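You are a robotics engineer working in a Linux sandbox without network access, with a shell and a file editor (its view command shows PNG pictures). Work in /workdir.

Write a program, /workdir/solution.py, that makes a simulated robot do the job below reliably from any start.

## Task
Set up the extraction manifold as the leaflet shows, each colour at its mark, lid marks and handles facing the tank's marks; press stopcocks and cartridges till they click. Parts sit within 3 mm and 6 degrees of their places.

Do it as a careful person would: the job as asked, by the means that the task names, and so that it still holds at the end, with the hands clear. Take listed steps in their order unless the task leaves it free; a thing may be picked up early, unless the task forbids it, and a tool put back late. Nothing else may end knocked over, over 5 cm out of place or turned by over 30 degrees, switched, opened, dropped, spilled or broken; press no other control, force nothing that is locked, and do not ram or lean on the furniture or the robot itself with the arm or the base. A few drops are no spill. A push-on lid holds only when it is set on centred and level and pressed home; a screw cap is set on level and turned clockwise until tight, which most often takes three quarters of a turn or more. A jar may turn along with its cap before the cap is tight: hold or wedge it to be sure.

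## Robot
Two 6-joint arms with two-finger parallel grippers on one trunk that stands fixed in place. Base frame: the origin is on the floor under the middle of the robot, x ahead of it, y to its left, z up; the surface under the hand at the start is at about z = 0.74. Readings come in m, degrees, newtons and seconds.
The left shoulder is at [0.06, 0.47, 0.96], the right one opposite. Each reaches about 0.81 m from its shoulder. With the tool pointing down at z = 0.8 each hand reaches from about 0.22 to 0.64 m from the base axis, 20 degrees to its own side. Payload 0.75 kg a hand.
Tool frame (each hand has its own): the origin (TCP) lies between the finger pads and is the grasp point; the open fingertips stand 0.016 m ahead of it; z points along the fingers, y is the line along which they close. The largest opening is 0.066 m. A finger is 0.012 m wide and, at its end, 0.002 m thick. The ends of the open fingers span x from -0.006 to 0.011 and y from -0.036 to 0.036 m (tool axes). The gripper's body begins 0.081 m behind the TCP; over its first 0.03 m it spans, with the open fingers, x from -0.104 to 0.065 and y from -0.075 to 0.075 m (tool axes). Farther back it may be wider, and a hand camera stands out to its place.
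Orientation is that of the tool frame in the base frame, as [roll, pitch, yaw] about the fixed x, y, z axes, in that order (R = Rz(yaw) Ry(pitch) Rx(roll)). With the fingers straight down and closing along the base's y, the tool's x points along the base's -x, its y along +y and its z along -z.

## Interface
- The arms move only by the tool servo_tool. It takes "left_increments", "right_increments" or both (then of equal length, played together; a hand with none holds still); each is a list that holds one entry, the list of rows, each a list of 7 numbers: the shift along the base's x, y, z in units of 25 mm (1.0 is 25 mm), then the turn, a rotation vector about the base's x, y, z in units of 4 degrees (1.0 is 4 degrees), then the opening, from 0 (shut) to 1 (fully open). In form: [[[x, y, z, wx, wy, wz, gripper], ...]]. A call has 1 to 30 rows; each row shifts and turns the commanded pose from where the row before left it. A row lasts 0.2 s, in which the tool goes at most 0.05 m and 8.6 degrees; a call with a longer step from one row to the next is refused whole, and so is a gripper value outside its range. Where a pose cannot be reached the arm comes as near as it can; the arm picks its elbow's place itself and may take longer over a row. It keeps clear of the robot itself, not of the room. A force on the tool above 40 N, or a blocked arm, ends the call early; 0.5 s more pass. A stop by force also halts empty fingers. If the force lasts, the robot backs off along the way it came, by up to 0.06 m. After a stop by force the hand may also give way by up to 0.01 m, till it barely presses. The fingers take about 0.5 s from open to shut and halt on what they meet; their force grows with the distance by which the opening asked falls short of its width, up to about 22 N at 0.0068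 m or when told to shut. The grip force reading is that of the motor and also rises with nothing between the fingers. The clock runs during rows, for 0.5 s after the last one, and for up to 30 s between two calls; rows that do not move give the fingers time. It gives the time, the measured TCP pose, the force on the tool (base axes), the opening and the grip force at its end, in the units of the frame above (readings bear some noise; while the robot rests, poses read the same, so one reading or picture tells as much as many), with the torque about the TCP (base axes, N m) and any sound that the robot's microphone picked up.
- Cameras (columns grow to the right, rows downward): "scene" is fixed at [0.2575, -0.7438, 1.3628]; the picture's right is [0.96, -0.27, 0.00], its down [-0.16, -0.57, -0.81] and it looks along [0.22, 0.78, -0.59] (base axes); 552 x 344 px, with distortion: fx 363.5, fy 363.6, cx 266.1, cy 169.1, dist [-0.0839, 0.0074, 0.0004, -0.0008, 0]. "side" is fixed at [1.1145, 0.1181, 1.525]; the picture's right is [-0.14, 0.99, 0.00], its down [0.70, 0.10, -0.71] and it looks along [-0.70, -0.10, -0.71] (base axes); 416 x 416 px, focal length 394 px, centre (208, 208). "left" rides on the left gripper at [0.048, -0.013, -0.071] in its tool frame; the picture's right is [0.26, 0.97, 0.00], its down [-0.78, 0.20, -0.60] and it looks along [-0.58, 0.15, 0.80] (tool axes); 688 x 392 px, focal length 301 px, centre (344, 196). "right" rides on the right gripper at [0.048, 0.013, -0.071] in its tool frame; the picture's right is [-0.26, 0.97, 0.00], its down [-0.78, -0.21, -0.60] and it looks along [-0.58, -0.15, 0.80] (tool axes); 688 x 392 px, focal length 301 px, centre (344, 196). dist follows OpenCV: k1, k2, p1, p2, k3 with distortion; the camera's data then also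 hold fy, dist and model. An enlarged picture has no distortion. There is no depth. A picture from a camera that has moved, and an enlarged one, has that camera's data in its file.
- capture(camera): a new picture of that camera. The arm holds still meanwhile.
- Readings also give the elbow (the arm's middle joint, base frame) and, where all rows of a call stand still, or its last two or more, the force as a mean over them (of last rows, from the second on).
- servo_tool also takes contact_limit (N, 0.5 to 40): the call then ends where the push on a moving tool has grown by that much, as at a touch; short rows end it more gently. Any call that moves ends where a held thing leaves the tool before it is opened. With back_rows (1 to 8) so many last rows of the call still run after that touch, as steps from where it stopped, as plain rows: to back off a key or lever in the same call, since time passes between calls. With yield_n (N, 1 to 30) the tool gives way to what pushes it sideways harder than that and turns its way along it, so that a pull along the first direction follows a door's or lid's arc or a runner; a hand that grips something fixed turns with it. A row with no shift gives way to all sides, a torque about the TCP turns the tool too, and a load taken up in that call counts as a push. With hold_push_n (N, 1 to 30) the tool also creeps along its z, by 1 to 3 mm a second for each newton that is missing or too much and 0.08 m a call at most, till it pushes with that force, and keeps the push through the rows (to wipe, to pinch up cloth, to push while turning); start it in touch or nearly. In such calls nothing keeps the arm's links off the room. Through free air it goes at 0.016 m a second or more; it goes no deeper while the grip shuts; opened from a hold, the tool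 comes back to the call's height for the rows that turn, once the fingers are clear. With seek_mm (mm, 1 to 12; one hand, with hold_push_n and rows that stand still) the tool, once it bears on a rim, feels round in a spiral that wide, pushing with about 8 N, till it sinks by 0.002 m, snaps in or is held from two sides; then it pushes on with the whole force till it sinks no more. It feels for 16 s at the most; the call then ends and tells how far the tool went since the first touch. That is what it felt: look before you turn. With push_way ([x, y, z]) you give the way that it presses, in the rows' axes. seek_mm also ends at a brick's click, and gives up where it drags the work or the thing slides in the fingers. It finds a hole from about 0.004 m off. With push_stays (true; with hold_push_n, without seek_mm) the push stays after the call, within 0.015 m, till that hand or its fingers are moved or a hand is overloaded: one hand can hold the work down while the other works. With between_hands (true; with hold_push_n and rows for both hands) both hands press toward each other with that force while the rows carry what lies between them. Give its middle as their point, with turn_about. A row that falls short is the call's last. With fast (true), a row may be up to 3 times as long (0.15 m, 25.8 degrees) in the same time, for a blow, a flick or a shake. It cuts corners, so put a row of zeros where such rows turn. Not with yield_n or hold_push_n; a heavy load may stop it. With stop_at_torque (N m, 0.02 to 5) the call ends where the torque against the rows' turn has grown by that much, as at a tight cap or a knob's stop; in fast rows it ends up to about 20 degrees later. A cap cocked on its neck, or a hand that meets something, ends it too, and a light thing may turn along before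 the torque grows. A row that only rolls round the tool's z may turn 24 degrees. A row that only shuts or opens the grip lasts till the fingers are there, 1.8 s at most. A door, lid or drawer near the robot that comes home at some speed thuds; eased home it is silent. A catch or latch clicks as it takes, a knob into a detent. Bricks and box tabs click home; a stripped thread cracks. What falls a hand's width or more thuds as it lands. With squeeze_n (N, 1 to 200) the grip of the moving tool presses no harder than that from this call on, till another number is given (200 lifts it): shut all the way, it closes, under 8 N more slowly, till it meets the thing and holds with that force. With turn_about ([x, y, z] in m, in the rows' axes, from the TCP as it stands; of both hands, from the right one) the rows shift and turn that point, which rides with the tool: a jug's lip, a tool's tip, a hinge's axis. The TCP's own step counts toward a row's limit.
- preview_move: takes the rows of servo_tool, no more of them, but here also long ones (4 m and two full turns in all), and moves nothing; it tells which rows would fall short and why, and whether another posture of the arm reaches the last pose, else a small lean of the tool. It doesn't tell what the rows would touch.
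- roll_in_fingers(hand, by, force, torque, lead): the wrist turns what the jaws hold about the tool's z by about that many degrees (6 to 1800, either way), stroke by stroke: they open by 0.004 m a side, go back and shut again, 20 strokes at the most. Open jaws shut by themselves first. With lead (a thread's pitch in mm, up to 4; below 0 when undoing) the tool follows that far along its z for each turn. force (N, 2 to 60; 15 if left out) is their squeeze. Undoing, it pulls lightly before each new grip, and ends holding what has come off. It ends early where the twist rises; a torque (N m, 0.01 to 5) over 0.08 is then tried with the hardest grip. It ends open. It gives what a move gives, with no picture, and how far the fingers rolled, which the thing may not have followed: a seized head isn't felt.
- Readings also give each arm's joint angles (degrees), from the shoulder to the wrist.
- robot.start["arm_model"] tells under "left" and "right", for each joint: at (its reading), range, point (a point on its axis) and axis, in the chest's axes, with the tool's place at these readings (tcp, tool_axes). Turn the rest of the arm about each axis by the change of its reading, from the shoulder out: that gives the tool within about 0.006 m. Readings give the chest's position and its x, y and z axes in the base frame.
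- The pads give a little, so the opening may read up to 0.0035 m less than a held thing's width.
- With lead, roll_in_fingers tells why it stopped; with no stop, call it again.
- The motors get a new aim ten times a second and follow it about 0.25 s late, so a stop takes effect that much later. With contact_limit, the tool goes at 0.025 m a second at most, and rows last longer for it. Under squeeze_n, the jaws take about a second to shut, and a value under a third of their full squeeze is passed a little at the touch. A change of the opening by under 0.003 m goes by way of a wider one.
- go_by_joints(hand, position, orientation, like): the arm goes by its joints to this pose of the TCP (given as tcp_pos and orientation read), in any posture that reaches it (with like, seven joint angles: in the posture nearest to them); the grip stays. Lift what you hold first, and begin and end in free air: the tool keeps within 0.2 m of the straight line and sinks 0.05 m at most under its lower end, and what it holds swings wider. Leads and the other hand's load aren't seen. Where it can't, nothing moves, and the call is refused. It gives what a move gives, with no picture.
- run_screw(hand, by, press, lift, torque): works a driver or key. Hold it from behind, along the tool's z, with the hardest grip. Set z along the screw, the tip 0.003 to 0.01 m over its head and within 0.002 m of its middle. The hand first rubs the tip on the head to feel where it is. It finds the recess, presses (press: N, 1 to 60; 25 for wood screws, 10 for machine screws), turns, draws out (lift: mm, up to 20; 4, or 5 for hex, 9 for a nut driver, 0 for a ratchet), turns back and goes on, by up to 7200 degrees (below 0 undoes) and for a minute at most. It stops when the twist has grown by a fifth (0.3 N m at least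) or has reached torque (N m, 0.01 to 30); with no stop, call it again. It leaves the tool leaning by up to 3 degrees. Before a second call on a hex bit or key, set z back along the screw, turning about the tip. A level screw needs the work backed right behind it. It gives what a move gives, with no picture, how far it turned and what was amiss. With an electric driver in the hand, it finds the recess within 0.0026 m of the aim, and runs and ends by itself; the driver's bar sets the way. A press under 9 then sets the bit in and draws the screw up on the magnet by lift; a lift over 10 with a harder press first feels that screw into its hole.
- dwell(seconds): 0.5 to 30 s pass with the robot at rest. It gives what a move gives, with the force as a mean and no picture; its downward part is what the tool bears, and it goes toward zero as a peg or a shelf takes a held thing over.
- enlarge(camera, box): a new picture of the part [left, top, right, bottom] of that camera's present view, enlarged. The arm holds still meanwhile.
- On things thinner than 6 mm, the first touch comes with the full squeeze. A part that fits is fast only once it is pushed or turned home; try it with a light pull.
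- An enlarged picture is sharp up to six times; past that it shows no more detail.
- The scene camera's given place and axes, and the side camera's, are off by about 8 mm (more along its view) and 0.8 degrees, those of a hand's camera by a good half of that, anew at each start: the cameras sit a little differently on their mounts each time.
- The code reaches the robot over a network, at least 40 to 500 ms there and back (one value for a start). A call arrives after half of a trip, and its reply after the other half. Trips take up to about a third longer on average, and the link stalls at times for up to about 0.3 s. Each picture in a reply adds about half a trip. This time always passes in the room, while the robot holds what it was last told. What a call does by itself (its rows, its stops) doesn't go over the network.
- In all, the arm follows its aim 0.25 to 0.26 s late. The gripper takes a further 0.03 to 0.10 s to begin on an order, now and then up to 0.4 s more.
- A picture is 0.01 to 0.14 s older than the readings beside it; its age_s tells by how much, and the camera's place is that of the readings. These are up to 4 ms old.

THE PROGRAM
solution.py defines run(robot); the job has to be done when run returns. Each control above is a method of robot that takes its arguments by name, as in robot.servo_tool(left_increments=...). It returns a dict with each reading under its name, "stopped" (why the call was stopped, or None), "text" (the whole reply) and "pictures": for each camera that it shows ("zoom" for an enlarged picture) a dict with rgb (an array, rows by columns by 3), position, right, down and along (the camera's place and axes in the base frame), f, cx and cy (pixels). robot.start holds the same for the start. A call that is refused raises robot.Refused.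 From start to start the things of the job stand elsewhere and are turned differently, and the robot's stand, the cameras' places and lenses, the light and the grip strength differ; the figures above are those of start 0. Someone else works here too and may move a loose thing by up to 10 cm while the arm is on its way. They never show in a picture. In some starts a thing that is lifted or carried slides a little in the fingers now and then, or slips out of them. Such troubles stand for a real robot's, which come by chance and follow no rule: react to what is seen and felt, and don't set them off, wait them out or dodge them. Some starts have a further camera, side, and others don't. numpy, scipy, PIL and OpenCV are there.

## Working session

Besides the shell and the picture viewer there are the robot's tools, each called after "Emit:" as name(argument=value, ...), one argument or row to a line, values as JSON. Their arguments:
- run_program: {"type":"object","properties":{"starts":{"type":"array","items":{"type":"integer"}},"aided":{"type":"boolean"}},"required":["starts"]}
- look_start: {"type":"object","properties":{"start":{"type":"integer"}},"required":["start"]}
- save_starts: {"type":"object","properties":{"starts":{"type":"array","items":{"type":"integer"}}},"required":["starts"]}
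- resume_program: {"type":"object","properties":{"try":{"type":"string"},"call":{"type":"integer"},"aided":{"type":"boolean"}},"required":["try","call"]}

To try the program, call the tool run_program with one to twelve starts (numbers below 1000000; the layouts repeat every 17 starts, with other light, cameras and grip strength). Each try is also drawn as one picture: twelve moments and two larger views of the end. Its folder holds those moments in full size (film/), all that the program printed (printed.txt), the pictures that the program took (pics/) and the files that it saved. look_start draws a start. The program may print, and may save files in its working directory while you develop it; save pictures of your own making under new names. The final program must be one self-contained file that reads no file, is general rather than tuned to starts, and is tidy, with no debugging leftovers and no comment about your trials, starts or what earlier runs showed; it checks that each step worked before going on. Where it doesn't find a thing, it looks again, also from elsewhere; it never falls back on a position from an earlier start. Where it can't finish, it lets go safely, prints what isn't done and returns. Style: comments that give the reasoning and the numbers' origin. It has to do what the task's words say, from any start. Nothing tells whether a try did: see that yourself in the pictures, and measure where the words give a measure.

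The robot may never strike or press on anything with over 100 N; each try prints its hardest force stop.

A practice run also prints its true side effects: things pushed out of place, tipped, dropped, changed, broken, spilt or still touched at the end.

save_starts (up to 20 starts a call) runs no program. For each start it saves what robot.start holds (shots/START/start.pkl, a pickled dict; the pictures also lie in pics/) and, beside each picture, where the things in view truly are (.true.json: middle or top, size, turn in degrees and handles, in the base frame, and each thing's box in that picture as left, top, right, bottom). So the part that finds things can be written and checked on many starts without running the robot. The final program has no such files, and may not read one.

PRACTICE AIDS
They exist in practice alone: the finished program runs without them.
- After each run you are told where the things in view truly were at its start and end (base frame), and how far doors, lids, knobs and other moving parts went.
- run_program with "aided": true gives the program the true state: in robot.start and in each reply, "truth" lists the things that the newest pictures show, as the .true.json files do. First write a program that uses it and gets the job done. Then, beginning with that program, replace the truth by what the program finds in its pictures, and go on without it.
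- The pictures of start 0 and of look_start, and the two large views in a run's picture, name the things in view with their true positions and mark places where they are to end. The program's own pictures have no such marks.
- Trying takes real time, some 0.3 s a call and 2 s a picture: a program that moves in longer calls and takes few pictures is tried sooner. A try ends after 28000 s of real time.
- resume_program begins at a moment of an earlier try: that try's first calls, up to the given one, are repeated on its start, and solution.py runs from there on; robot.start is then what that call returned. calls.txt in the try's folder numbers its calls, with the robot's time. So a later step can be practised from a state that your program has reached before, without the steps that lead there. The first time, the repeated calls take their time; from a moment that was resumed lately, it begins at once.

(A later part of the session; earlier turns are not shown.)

```bash
cd /workdir && cat src/a_geometry.py src/b_shapes.py
```

```text
import itertools

import cv2
import numpy as np
from scipy.optimize import least_squares
from scipy.spatial.transform import Rotation

DEG = np.pi / 180
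MM = 1e-3
UP = np.array([0.0, 0.0, 1.0])


# ------------------------------------------------------------------------------------------
# Rigid poses: 4 x 4 matrices in metres. Most helpers also take stacks of them.
# ------------------------------------------------------------------------------------------

def unit(v):
    v = np.asarray(v, float)
    return v / (np.linalg.norm(v, axis=-1, keepdims=True) + 1e-12)


def turn(axis, angle):
    """Pose that turns by angle about the x (0), y (1) or z (2) axis."""
    angle = np.asarray(angle, float)
    pose = np.tile(np.eye(4), angle.shape + (1, 1))
    i, j = (axis + 1) % 3, (axis + 2) % 3
    pose[..., i, i] = pose[..., j, j] = np.cos(angle)
    pose[..., j, i] = np.sin(angle)
    pose[..., i, j] = -np.sin(angle)
    return pose


def shift(x=0.0, y=0.0, z=0.0):
    place = np.stack(np.broadcast_arrays(x, y, z), -1).astype(float)
    pose = np.tile(np.eye(4), place.shape[:-1] + (1, 1))
    pose[..., :3, 3] = place
    return pose


def inverse(pose):
    out = np.array(pose, float)
    out[..., :3, :3] = np.swapaxes(pose[..., :3, :3], -1, -2)
    out[..., :3, 3] = -(out[..., :3, :3] @ pose[..., :3, 3:])[..., 0]
    return out


def carry(pose, points):
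    """Points given in the pose's frame, expressed in the outer frame."""
    points = np.asarray(points)
    if points.ndim == 1:
        return pose[..., :3, :3] @ points + pose[..., :3, 3]
    return points @ np.swapaxes(pose[..., :3, :3], -1, -2) + pose[..., None, :3, 3]


def nudged(pose, step):
    """The pose shifted by step[:3] and turned about its own origin by step[3:] (outer axes)."""
    out = pose.copy()
    out[:3, :3] = cv2.Rodrigues(np.array(step[3:], float))[0] @ pose[:3, :3]
    out[:3, 3] += step[:3]
    return out


def step_between(start, end):
    """The step with which nudged() takes start to end."""
    return np.r_[end[:3, 3] - start[:3, 3],
                 Rotation.from_matrix(end[:3, :3] @ start[:3, :3].T).as_rotvec()]


def apart(a, b):
    """Distance and angle between two poses."""
    step = step_between(a, b)
    return np.linalg.norm(step[:3]), np.linalg.norm(step[3:])


def angle_between(a, b):
    return np.arccos(np.clip(np.sum(unit(a) * unit(b), -1), -1, 1))


def heading(v):
    return np.arctan2(v[..., 1], v[..., 0])


def wrapped(angle):
    return (angle + np.pi) % (2 * np.pi) - np.pi


def cross(a, b):
    """np.cross for rows of three, without its overhead."""
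    return np.stack([a[..., 1] * b[..., 2] - a[..., 2] * b[..., 1],
                     a[..., 2] * b[..., 0] - a[..., 0] * b[..., 2],
                     a[..., 0] * b[..., 1] - a[..., 1] * b[..., 0]], -1)


# ------------------------------------------------------------------------------------------
# Shapes: every thing is a few convex solids, which serve both for seeing and for keeping clear.
# ------------------------------------------------------------------------------------------

# Paints, by rank: where two meet in a picture, the edge is sought by the one named first.
RED, YELLOW, GREEN, BLUE, DARK, WHITE, SLATE, GREY, PLAIN = range(9)
COLOURS = {RED: "red", YELLOW: "yellow", GREEN: "green", BLUE: "blue"}


class Block:
    """A convex solid with eight corners (mm), numbered like a cube's: 4 x + 2 y + z."""
    FACES = ((0, 1, 3, 2), (4, 6, 7, 5), (0, 4, 5, 1), (2, 3, 7, 6), (0, 2, 6, 4), (1, 5, 7, 3))

    def __init__(self, paint, corners):
        self.paint = paint
        self.corners = corners = np.asarray(corners, float) * MM
        planes = []
        for a, b, c, d in self.FACES:
            normal = unit(cross(corners[c] - corners[a], corners[d] - corners[b]) / MM ** 2)
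            normal *= np.sign(normal @ (corners[a] - corners.mean(0)))
            planes.append(np.r_[normal, (corners @ normal).max()])
        self.planes = np.array(planes)
        points, ways = [], []
        for a, bit in itertools.product(range(8), (1, 2, 4)):
            along = corners[a | bit] - corners[a]
            length = np.linalg.norm(along)
            under_print = not a & 1 and np.linalg.norm(corners[a | 1] - corners[a]) < 0.5 * MM
            if length > 2 * MM and not under_print:
                count = int(np.sqrt(length / MM) * 1.2)
                points += [corners[a] + along * (k + 0.7) / (count + 0.4) for k in range(count)]
                ways += [along / length] * count
        self.edges = np.array(points), np.array(ways)

    def skin(self, spacing):
        """Points all over the surface, at most spacing apart."""
        c = self.corners.reshape(2, 2, 2, 3)
        lengths = [np.linalg.norm(np.diff(c, axis=k), axis=-1).max() for k in range(3)]
        grid = np.stack(np.meshgrid(*[np.linspace(0, 1, int(n / spacing) + 2) for n in lengths]), -1)
        grid = grid.reshape(-1, 3)
        grid = grid[((grid == 0) | (grid == 1)).any(1)]
        share = np.stack([1 - grid, grid], -1)
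        return np.einsum("ni,nj,nk,ijkd->nd", share[:, 0], share[:, 1], share[:, 2], c)


def box(paint, xs, ys, zs):
    return Block(paint, list(itertools.product(xs, ys, zs)))


def span(size, middle=0.0):
    return middle - size / 2, middle + size / 2


class Round:
    """A cylinder or cut cone (mm) along the z of its frame; rims tells which rims show an edge."""

    def __init__(self, paint, zs, radius, top_radius=None, at=(0, 0), frame=np.eye(4), rims=(0, 1)):
        self.paint = paint
        self.frame = frame @ shift(at[0] * MM, at[1] * MM)
        self.zs = np.array(zs, float) * MM
        self.radii = np.array([radius, radius if top_radius is None else top_radius], float) * MM
        self.slope = np.diff(self.radii)[0] / np.diff(self.zs)[0]
        around = turn(2, np.arange(16) * np.pi / 8)
        outward, tangent = around[:, :3, 0], around[:, :3, 1]
        sides = np.c_[outward - self.slope * UP, np.full(16, self.radii[0] - self.slope * self.zs[0])]
        planes = np.r_[sides / np.hypot(1, self.slope), [[0, 0, -1, -self.zs[0]], [0, 0, 1, self.zs[1]]]]
        normals = planes[:, :3] @ self.frame[:3, :3].T
        self.planes = np.c_[normals, planes[:, 3] + normals @ self.frame[:3, 3]]
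        rings = [carry(self.frame, outward * r + UP * z) for r, z in zip(self.radii, self.zs)]
        self.corners = np.concatenate(rings)
        self.edges = (np.array([rings[k] for k in rims]).reshape(-1, 3),
                      np.tile(tangent @ self.frame[:3, :3].T, (len(rims), 1)))
        count = int(np.sqrt(np.diff(self.zs)[0] / MM) * 1.8) if np.diff(self.zs)[0] > 2 * MM else 0
        self.shares = (np.arange(count) + 0.7) / (count + 0.4)

    def flanks(self, eye):
        """Points and directions along the two lines at which the eye's rays graze the side."""
        local = (eye - self.frame[:3, 3]) @ self.frame[:3, :3]
        grazing = (self.radii[0] + self.slope * (local[2] - self.zs[0])) / (np.hypot(*local[:2]) + 1e-9)
        if abs(grazing) > 0.95 or not len(self.shares):
            return np.zeros((0, 3)), np.zeros((0, 3))
        angles = np.arctan2(local[1], local[0]) + np.arccos(grazing) * np.array([-1, 1])
        outward = np.cos(angles)[:, None] * self.frame[:3, 0] + np.sin(angles)[:, None] * self.frame[:3, 1]
        low, high = [self.frame[:3, 3] + outward * r + self.frame[:3, 2] * z
                     for r, z in zip(self.radii, self.zs)]
        points = low[:, None] + (high - low)[:, None] * self.shares[:, None]
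        return points.reshape(-1, 3), np.repeat(unit(high - low), len(self.shares), 0)

    def skin(self, spacing):
        low, high = self.corners.reshape(2, 16, 3)[:, ::1 if self.radii.max() > 1.3 * spacing else 2]
        shares = np.linspace(0, 1, int(np.diff(self.zs)[0] / spacing) + 2)
        return (low + (high - low) * shares[:, None, None]).reshape(-1, 3)


class Shape:
    """Several solids in one frame. Unseen ones, like glass, only count for keeping clear."""

    def __init__(self, solids, unseen=()):
        self.solids = list(solids)
        self.bodies = [s for s in self.solids + list(unseen) if np.ptp(s.corners, axis=0).min() > 0.5 * MM]
        self.planes = np.concatenate([s.planes for s in self.solids]).astype(np.float32)
        self.first_plane = np.cumsum([0] + [len(s.planes) for s in self.solids])
        self.paints = np.array([s.paint for s in self.solids])
        self.corners = np.concatenate([s.corners for s in self.solids + list(unseen)])
        self.middle = (self.corners.min(0) + self.corners.max(0)) / 2
        self.radius = np.linalg.norm(self.corners - self.middle, axis=1).max()
        self.edges = [np.concatenate(part) for part in zip(*[s.edges for s in self.solids])]

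    def cast(self, eye, points, shrink=0.0):
        """Where the ray from the eye to each point first meets the shape (1: at the point), and the paint."""
        normals = self.planes[:, :3]
        room = (self.planes[:, 3] - shrink - normals @ eye).astype(np.float32)[:, None]
        rate = normals @ (points - eye).astype(np.float32).T + np.float32(1e-12)
        reach = room / rate
        ins, outs = np.where(rate < 0, reach, np.float32(0)), np.where(rate > 0, reach, np.float32(1e9))
        hits = np.empty((len(self.solids), len(points)), np.float32)
        for k, (a, b) in enumerate(zip(self.first_plane, self.first_plane[1:])):
            enter = ins[a:b].max(0)
            hits[k] = np.where(enter < outs[a:b].min(0), enter, np.inf)
        nearest = hits.min(0)
        return nearest, np.where(np.isfinite(nearest), self.paints[hits.argmin(0)], PLAIN)

    def lines(self, eye):
        """Points and directions on all lines that may show as an edge from the eye."""
        parts = [self.edges] + [s.flanks(eye) for s in self.solids if isinstance(s, Round)]
        return [np.concatenate(part) for part in zip(*parts)]
```

```bash
cd /workdir && cat src/d_vision.py dev/base0.py dev/util0.py
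```

```text
# ------------------------------------------------------------------------------------------
# Seeing: a shape's outline is laid on the edges of one or more pictures.
# ------------------------------------------------------------------------------------------

# For each paint, the mix of red, green and blue that is higher inside it than beside it. The
# colours' mixes sum to zero, so that shade and gloss make no edges in them.
EDGE_MIX = np.array([[1, -.75, -.25], [.6, .4, -1], [-.6, 1, -.4], [-.5, -.5, 1], [-.3, -.4, -.3],
                     [.6, 0, .4], [-.4, -.3, -.3], [1.2, -2.2, 1.2], [0, 0, 0]], np.float32)
# The step in that mix, as a share of the local brightness, that counts as a full edge.
FULL_EDGE = np.array([.25, .25, .14, .22, .22, .16, .16, .16, 1], np.float32)
# Hue (degrees), hue tolerance and least saturation of the four colours. The mat is green too,
# with a saturation of 0.2 to 0.3; brass and wood have hues under 40.
COLOUR_RANGE = {RED: (0, 18, .28), YELLOW: (49, 13, .33), GREEN: (133, 24, .38), BLUE: (222, 17, .33)}


class View:
    """A picture with its camera: pose has x to the right, y down and z along the view."""

    def __init__(self, picture, pose, gains=1.0, screens=()):
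        self.pose = pose
        self.focal = float(picture["f"])
        self.centre = np.array([picture["cx"], picture["cy"]], float) - 0.5
        self.image = picture["rgb"].astype(np.float32) * np.float32(gains)
        self.size = np.array(self.image.shape[1::-1])
        self.screens = list(screens)  # (shape, pose) of what may hide the things looked for
        self._blurred, self._colours = {}, None

    def project(self, points):
        local = (points - self.pose[:3, 3]) @ self.pose[:3, :3]
        depth = np.maximum(local[..., 2], 1e-3)
        return self.centre + self.focal * local[..., :2] / depth[..., None], depth

    def rays(self, pixels):
        flat = (np.asarray(pixels, float) - self.centre) / self.focal
        return flat @ self.pose[:3, :2].T + self.pose[:3, 2]

    def at_height(self, pixels, height):
        rays = self.rays(pixels)
        return self.pose[:3, 3] + rays * ((height - self.pose[2, 3]) / np.minimum(rays[..., 2:], -1e-3))

    def within(self, pixels, margin=3):
        return ((pixels > margin) & (pixels < self.size - 1 - margin)).all(-1)

    def open_to(self, points):
        """Which points lie in the picture with none of the screens before them."""
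        shown = self.within(self.project(points)[0])
        for shape, pose in self.screens:
            if shown.any():
                back = inverse(pose)
                hit, _ = shape.cast(carry(back, self.pose[:3, 3]), carry(back, points[shown]))
                shown[shown] = hit > 0.995
        return shown

    def blurred(self, sigma):
        if sigma not in self._blurred:
            self._blurred[sigma] = cv2.GaussianBlur(self.image, (0, 0), sigma)
        return self._blurred[sigma]

    def colours(self):
        """How surely each pixel is red, yellow, green or blue, from 0 to 1."""
        if self._colours is None:
            hue, saturation, value = cv2.split(cv2.cvtColor(self.blurred(0.8), cv2.COLOR_RGB2HSV))
            saturation = saturation * value / (value + 6)
            self._colours = np.dstack([
                np.clip((width - np.abs((hue - middle + 180) % 360 - 180)) / 6 + 0.5, 0, 1)
                * np.clip((saturation - least) / 0.1 + 0.5, 0, 1) * (value > 30)
                for middle, width, least in COLOUR_RANGE.values()]).astype(np.float32)
        return self._colours

    def patches(self, mask, least=4):
        """Middle and area of the connected patches of a mask."""
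        _, _, stats, middles = cv2.connectedComponentsWithStats(mask.astype(np.uint8))
        keep = 1 + np.flatnonzero(stats[1:, cv2.CC_STAT_AREA] >= least)
        return middles[keep], stats[keep, cv2.CC_STAT_AREA]


def pick_pixels(image, pixels):
    pixels = pixels.astype(np.float32)
    return cv2.remap(image, pixels[..., 0], pixels[..., 1], cv2.INTER_LINEAR, borderMode=cv2.BORDER_REPLICATE)


class Outline:
    """The edge points that a view should show of a shape, each with its normal and inner paint."""

    def __init__(self, view, shape, pose, screened=True):
        back = inverse(pose)
        eye = carry(back, view.pose[:3, 3])
        local, ways = shape.lines(eye)
        index = np.arange(len(local))
        if screened:
            index = index[view.open_to(carry(pose, local))]
        index = index[shape.cast(eye, local[index], shrink=0.25 * MM)[0] > 1]
        points = carry(pose, local[index])
        pixels, depth = view.project(points)
        along = view.project(points + ways[index] @ pose[:3, :3].T * 1e-4)[0] - pixels
        end_on = np.linalg.norm(along, axis=1) < 0.2 * 1e-4 * view.focal / depth
        normals = unit(along)[:, ::-1] * [1, -1]
        aside = normals @ (back[:3, :3] @ view.pose[:3, :2]).T
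        aside *= np.maximum(0.5 * MM, 1.3 * depth / view.focal)[:, None]
        _, paints = shape.cast(eye, np.r_[local[index] - aside, local[index] + aside])
        before, after = paints.reshape(2, -1)
        keep = (before != after) & ~end_on
        self.index, self.points, self.pixels, self.depth = index[keep], points[keep], pixels[keep], depth[keep]
        self.normals = (normals * np.where(before < after, 1, -1)[:, None])[keep]  # from inside to outside
        self.paints = np.minimum(before, after)[keep]
        self.view = view

    def contrast(self, pixels, gap, sigma):
        """The step in each point's mix across the pixels (points by tries), and that as a share of a full edge."""
        across = self.normals[:, None] * gap
        image = self.view.blurred(sigma)
        inner, outer = pick_pixels(image, pixels - across), pick_pixels(image, pixels + across)
        step = ((inner - outer) @ EDGE_MIX[self.paints][:, :, None])[..., 0]
        share = step / ((inner + outer) @ np.full(3, 1 / 6, np.float32) + 12) / FULL_EDGE[self.paints][:, None]
        tinted = np.flatnonzero(self.paints <= BLUE)
        if len(tinted):
            sure = pick_pixels(self.view.colours(), (pixels - across - self.normals[:, None])[tinted])
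            share[tinted] *= np.minimum(2 * sure[np.arange(len(tinted)), :, self.paints[tinted]], 1)
        white = self.paints == WHITE
        if white.any():
            red, green, blue = cv2.split(pick_pixels(image, (pixels - across - self.normals[:, None])[white]))
            low, high = np.minimum(np.minimum(red, green), blue), np.maximum(np.maximum(red, green), blue)
            share[white] = np.minimum(share[white], 1.5) * np.clip((low / (high + 6) - 0.72) / 0.08, 0, 1)
        return step, share * self.view.within(pixels, 1)

    def best_shift(self, reach, stride):
        """The shift in the picture, up to reach pixels, at which the most points lie on edges, and their count."""
        line = np.arange(-int(reach / stride), int(reach / stride) + 1) * stride
        shifts = np.stack(np.meshgrid(line, line), -1).reshape(-1, 2)
        shifts = shifts[np.linalg.norm(shifts, axis=1) <= reach + 1e-6].astype(np.float32)
        pixels = self.pixels.astype(np.float32)[:, None] + shifts
        _, share = self.contrast(pixels, max(1.0, 0.9 * stride), round(max(0.8, 0.35 * stride), 1))
        votes = np.clip(share, -0.3, 1).sum(0)
        return shifts[votes.argmax()], votes.max()

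    def nearest_edges(self, reach):
        """For each point, how far out along its normal the picture's edge lies (pixels), and how strong it is."""
        stride = max(1.0, reach / 8)
        offsets = np.arange(-round(reach / stride) - 1, round(reach / stride) + 2) * stride
        pixels = self.pixels[:, None] + self.normals[:, None] * offsets[:, None]
        step, share = self.contrast(pixels, 1.2 * stride, 0.8 if stride < 2 else 1.5)
        peak = (step[:, 1:-1] >= step[:, :-2]) & (step[:, 1:-1] >= step[:, 2:])
        merit = peak * np.sqrt(np.clip(share[:, 1:-1], 0, 2)) / (1 + 0.6 * (offsets[1:-1] / reach) ** 2)
        rows, best = np.arange(len(step)), merit.argmax(1) + 1
        a, b, c = step[rows, best - 1], step[rows, best], step[rows, best + 1]
        between = np.clip(0.5 * (c - a) / np.maximum(2 * b - a - c, 1e-3), -0.5, 0.5)
        strength = np.clip((share[rows, best] - 0.2) / 0.5, 0, 1) * peak[rows, best - 1]
        return offsets[best] + between * stride, strength

    def rates(self, origin):
        """Pixels that each point moves along its normal for a step of the shape about the origin."""
        slant = np.sum(self.normals * (self.pixels - self.view.centre), 1) / self.view.focal
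        rate = np.c_[self.normals, -slant] @ self.view.pose[:3, :3].T * (self.view.focal / self.depth)[:, None]
        return np.c_[rate, cross(self.points - origin, rate)]


class Fit:
    """A pose found in pictures. Of count outline points the share support lies on edges."""

    def __init__(self, pose, support=0.0, count=0, information=np.zeros((6, 6))):
        self.pose, self.support, self.count, self.information = pose, support, count, information

    @property
    def merit(self):
        """Support, marked down where so few points show that they might lie on edges by chance."""
        return self.support * self.count / (self.count + 8)


def belief(across, height, lean, spin):
    """Inverse covariance of a pose known to so many mm across and in height, and degrees of lean and spin."""
    return np.diag(np.array([across * MM, across * MM, height * MM, lean * DEG, lean * DEG, spin * DEG]) ** -2.0)


def refine(views, shape, pose, prior, reach=3 * MM, expected=None):
    """Fit the shape's pose to the views' edges, from a guess that is off by up to reach in the pictures."""
    expected = pose if expected is None else expected
    fit = Fit(pose)
    for share in (1, 0.7, 0.45, 0.25, 0.12, 0.05, 0):
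        information, pull, hits, count = np.zeros((6, 6)), np.zeros(6), 0.0, 0
        found = []
        for view in views:
            outline = Outline(view, shape, pose)
            if len(outline.points) < 6:
                continue
            per_metre = view.focal / np.median(outline.depth)
            # Rounded corners and facets put real edges some 0.1 mm off the plain solids' edges.
            noise = np.hypot(0.4, 0.1 * MM * per_metre)
            window = max(4 * noise, 2.0, share * reach * per_metre)
            offsets, strength = outline.nearest_edges(window)
            found.append((outline.rates(pose[:3, 3]), offsets, strength, max(noise, window / 4)))
            hits += np.sum(strength * (np.abs(offsets) < 2.6 * noise))
            count += len(offsets)
        if not found:
            return Fit(pose)
        step = np.zeros(6)
        for slack in (2.5, 1.5, 1.2):
            information[:], pull[:] = 0, 0
            for rates, offsets, strength, scale in found:
                weight = strength / scale ** 2 / (1 + ((offsets - rates @ step) / (slack * scale)) ** 2) ** 2
                information += rates.T @ (rates * weight[:, None])
                pull += rates.T @ (weight * offsets)
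            step = np.linalg.solve(information + prior, pull + prior @ step_between(pose, expected))
        pose = nudged(pose, step)
        fit = Fit(pose, hits / count, count, information)
    return fit


def slide(view, shape, pose, reach, stride, level=True):
    """Move the pose, level or else across the view, to where its outline matches best; also gives the match."""
    outline = Outline(view, shape, pose, screened=False)
    if len(outline.points) < 6:
        return pose, 0.0
    middle = outline.points.mean(0)
    pixel, depth = view.project(middle)
    per_metre = view.focal / depth
    offset, votes = outline.best_shift(reach * per_metre, max(1.2, stride * per_metre))
    if level and view.rays(pixel + offset)[2] < -0.3:
        moved = view.at_height(pixel + offset, middle[2])
    else:
        moved = view.pose[:3, 3] + view.rays(pixel + offset) * depth
    return shift(*(moved - middle)) @ pose, votes / (len(outline.points) + 8)


import numpy as np, pickle, time, os
from scipy.spatial.transform import Rotation as Rot
D=np.pi/180
def Rx(a): c,s=np.cos(a),np.sin(a); return np.array([[1,0,0],[0,c,-s],[0,s,c]])
def Ry(a): c,s=np.cos(a),np.sin(a); return np.array([[c,0,s],[0,1,0],[-s,0,c]])
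def Rz(a): c,s=np.cos(a),np.sin(a); return np.array([[c,-s,0],[s,c,0],[0,0,1]])
def pose(R,p): T=np.eye(4);T[:3,:3]=R;T[:3,3]=p;return T
L1,L2,L3,BEND=.30594,.3,.19974,np.arctan2(.06,.3)
SH={'left':np.array([.06,.47,.96]),'right':np.array([.06,-.47,.96])}
def fk(h,q):
    A=Rz(q[0]); F=A@Ry(q[1]+q[2]); R=F@Rz(q[3])@Ry(q[4])@Rz(q[5])
    return pose(R,SH[h]+L1*(A@Ry(q[1]+BEND))[:,2]+L2*F[:,2]+L3*R[:,2])
def ik(h,T,near=None):
    w=T[:3,3]-L3*T[:3,2]-SH[h]; d=np.linalg.norm(w)
    if d>L1+L2: return None
    a=np.arctan2(w[1],w[0]); t=np.arccos(w[2]/d)
    u=t-np.arccos((L1*L1+d*d-L2*L2)/(2*L1*d)); f=t+np.arccos((L2*L2+d*d-L1*L1)/(2*L2*d))
    M=(Rz(a)@Ry(f)).T@T[:3,:3]; S=[]
    for s in (1,-1):
        S.append(np.array([a,u-BEND,f-u+BEND,np.arctan2(s*M[1,2],s*M[0,2]),s*np.arccos(np.clip(M[2,2],-1,1)),np.arctan2(s*M[2,1],-s*M[2,0])]))
    return S[0] if near is None else min(S,key=lambda q:abs(q-near).sum())
def tool(az,tilt,roll=0):
    "tool leaning by tilt from straight down, pointing toward azimuth az; roll 0: camera underneath"
    return Rz(az*D)@Ry((180-tilt)*D)@Rz(roll*D)
def rd(r,h): return pose(Rot.from_euler('xyz',r[h+'_orientation'],degrees=True).as_matrix(),r[h+'_tcp_pos'])
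def rq(r,h):
    q=np.array(r[h+'_joint angles'])[[0,1,3,4,5,6]]*D
    return q*([-1,1,1,-1,1,-1] if h=='left' else 1)
class B:
    def __init__(s,robot):
        s.r=robot; s.last=robot.start; s.cmd={h:pose(Ry(np.pi),rd(s.last,h)[:3,3]) for h in SH}; s.g={h:1.0 for h in SH}; s.log=[]; s.n=0
    def note(s,kind,r,**k):
        s.n+=1
        e={a:b for a,b in r.items() if a!='pictures'}; e.update(k,kind=kind,n=s.n,cmd={h:s.cmd[h].copy() for h in SH},wall=time.time())
        if kind=='pic': e['state']={a:b for a,b in s.last.items() if a!='pictures'}
        s.log.append(e)
    def save(s): pickle.dump(s.log,open('log.pkl','wb'))
    def path(s,h,Ts,g=None,**kw):
        if g is not None: s.g[h]=g
        for i in range(0,len(Ts),30):
            rows=[]
            for T in Ts[i:i+30]:
                C=s.cmd[h]; rows.append([*((T[:3,3]-C[:3,3])/.025).tolist(),*(Rot.from_matrix(T[:3,:3]@C[:3,:3].T).as_rotvec()/D/4).tolist(),s.g[h]]); s.cmd[h]=T
            r=s.r.servo_tool(**{h+'_increments':[rows]},**kw); s.last=r; s.note('move',r,hand=h,rows=len(rows))
            if r['stopped']: print('STOP',r['stopped']); break
        return r
    def line(s,h,T,step=.03,rstep=7,hold=0,**kw):
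        C=s.cmd[h]; v=Rot.from_matrix(T[:3,:3]@C[:3,:3].T).as_rotvec(); d=T[:3,3]-C[:3,3]
        n=max(1,int(np.ceil(max(np.linalg.norm(d)/step,np.linalg.norm(v)/D/rstep))))
        return s.path(h,[pose(Rot.from_rotvec(v*k/n).as_matrix()@C[:3,:3],C[:3,3]+d*k/n) for k in range(1,n+1)]+[T]*hold,**kw)
    def shift(s,h,d,**kw):
        T=s.cmd[h].copy(); T[:3,3]+=d; return s.line(h,T,**kw)
    def jmove(s,h,q,hold=0,**kw):
        q0=ik(h,s.cmd[h],rq(s.last,h)); n=max(1,int(np.ceil(np.abs((q-q0)*[2,2,1.5,1,1,1]).sum()/D/8)))
        return s.path(h,[fk(h,q0+(q-q0)*k/n) for k in range(1,n+1)]+[fk(h,q)]*hold,**kw)
    def dwell(s,t=.5):
        r=s.r.dwell(seconds=t); s.last=r; s.note('dwell',r); return r
    def pic(s,c,box=None):
        r=s.r.capture(camera=c) if box is None else s.r.enlarge(camera=c,box=[float(v) for v in box])
        p=list(r['pictures'].values())[0]; s.note('pic',r,cam=c,box=box); return p
    def zoom(s,c,X,rad,p=None):
        p=p or s.r.start['pictures'][c]; u,z=proj(p,X); r=rad*p['f']/z; H,W=p['rgb'].shape[:2]
        return s.pic(c,[max(0,u[0]-r),max(0,u[1]-r*H/W),min(W,u[0]+r),min(H,u[1]+r*H/W)])
def proj(p,X):
    d=np.array(X)-p['position']; z=d@p['along']
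    return np.array([p['cx']+p['f']*(d@p['right'])/z,p['cy']+p['f']*(d@p['down'])/z]),z
import sys; sys.path.insert(0,'/workdir/dev')
from base0 import *
import cv2,json,glob
def pics(run):
    L=[e for e in pickle.load(open(f'/workdir/runs/{run}/log.pkl','rb')) if e['kind']=='pic']
    F=[f for f in sorted(glob.glob(f'/workdir/runs/{run}/pics/*.png')) if '/000_' not in f]
    assert len(L)==len(F)
    for e,f in zip(L,F):
        e['file']=f; e['id']=int(f.split('/')[-1].split('_')[0]); e['p']={k:np.array(v) for k,v in json.load(open(f[:-3]+'json')).items()}; e['p']['rgb']=cv2.imread(f)[:,:,::-1].copy()
    return L
```

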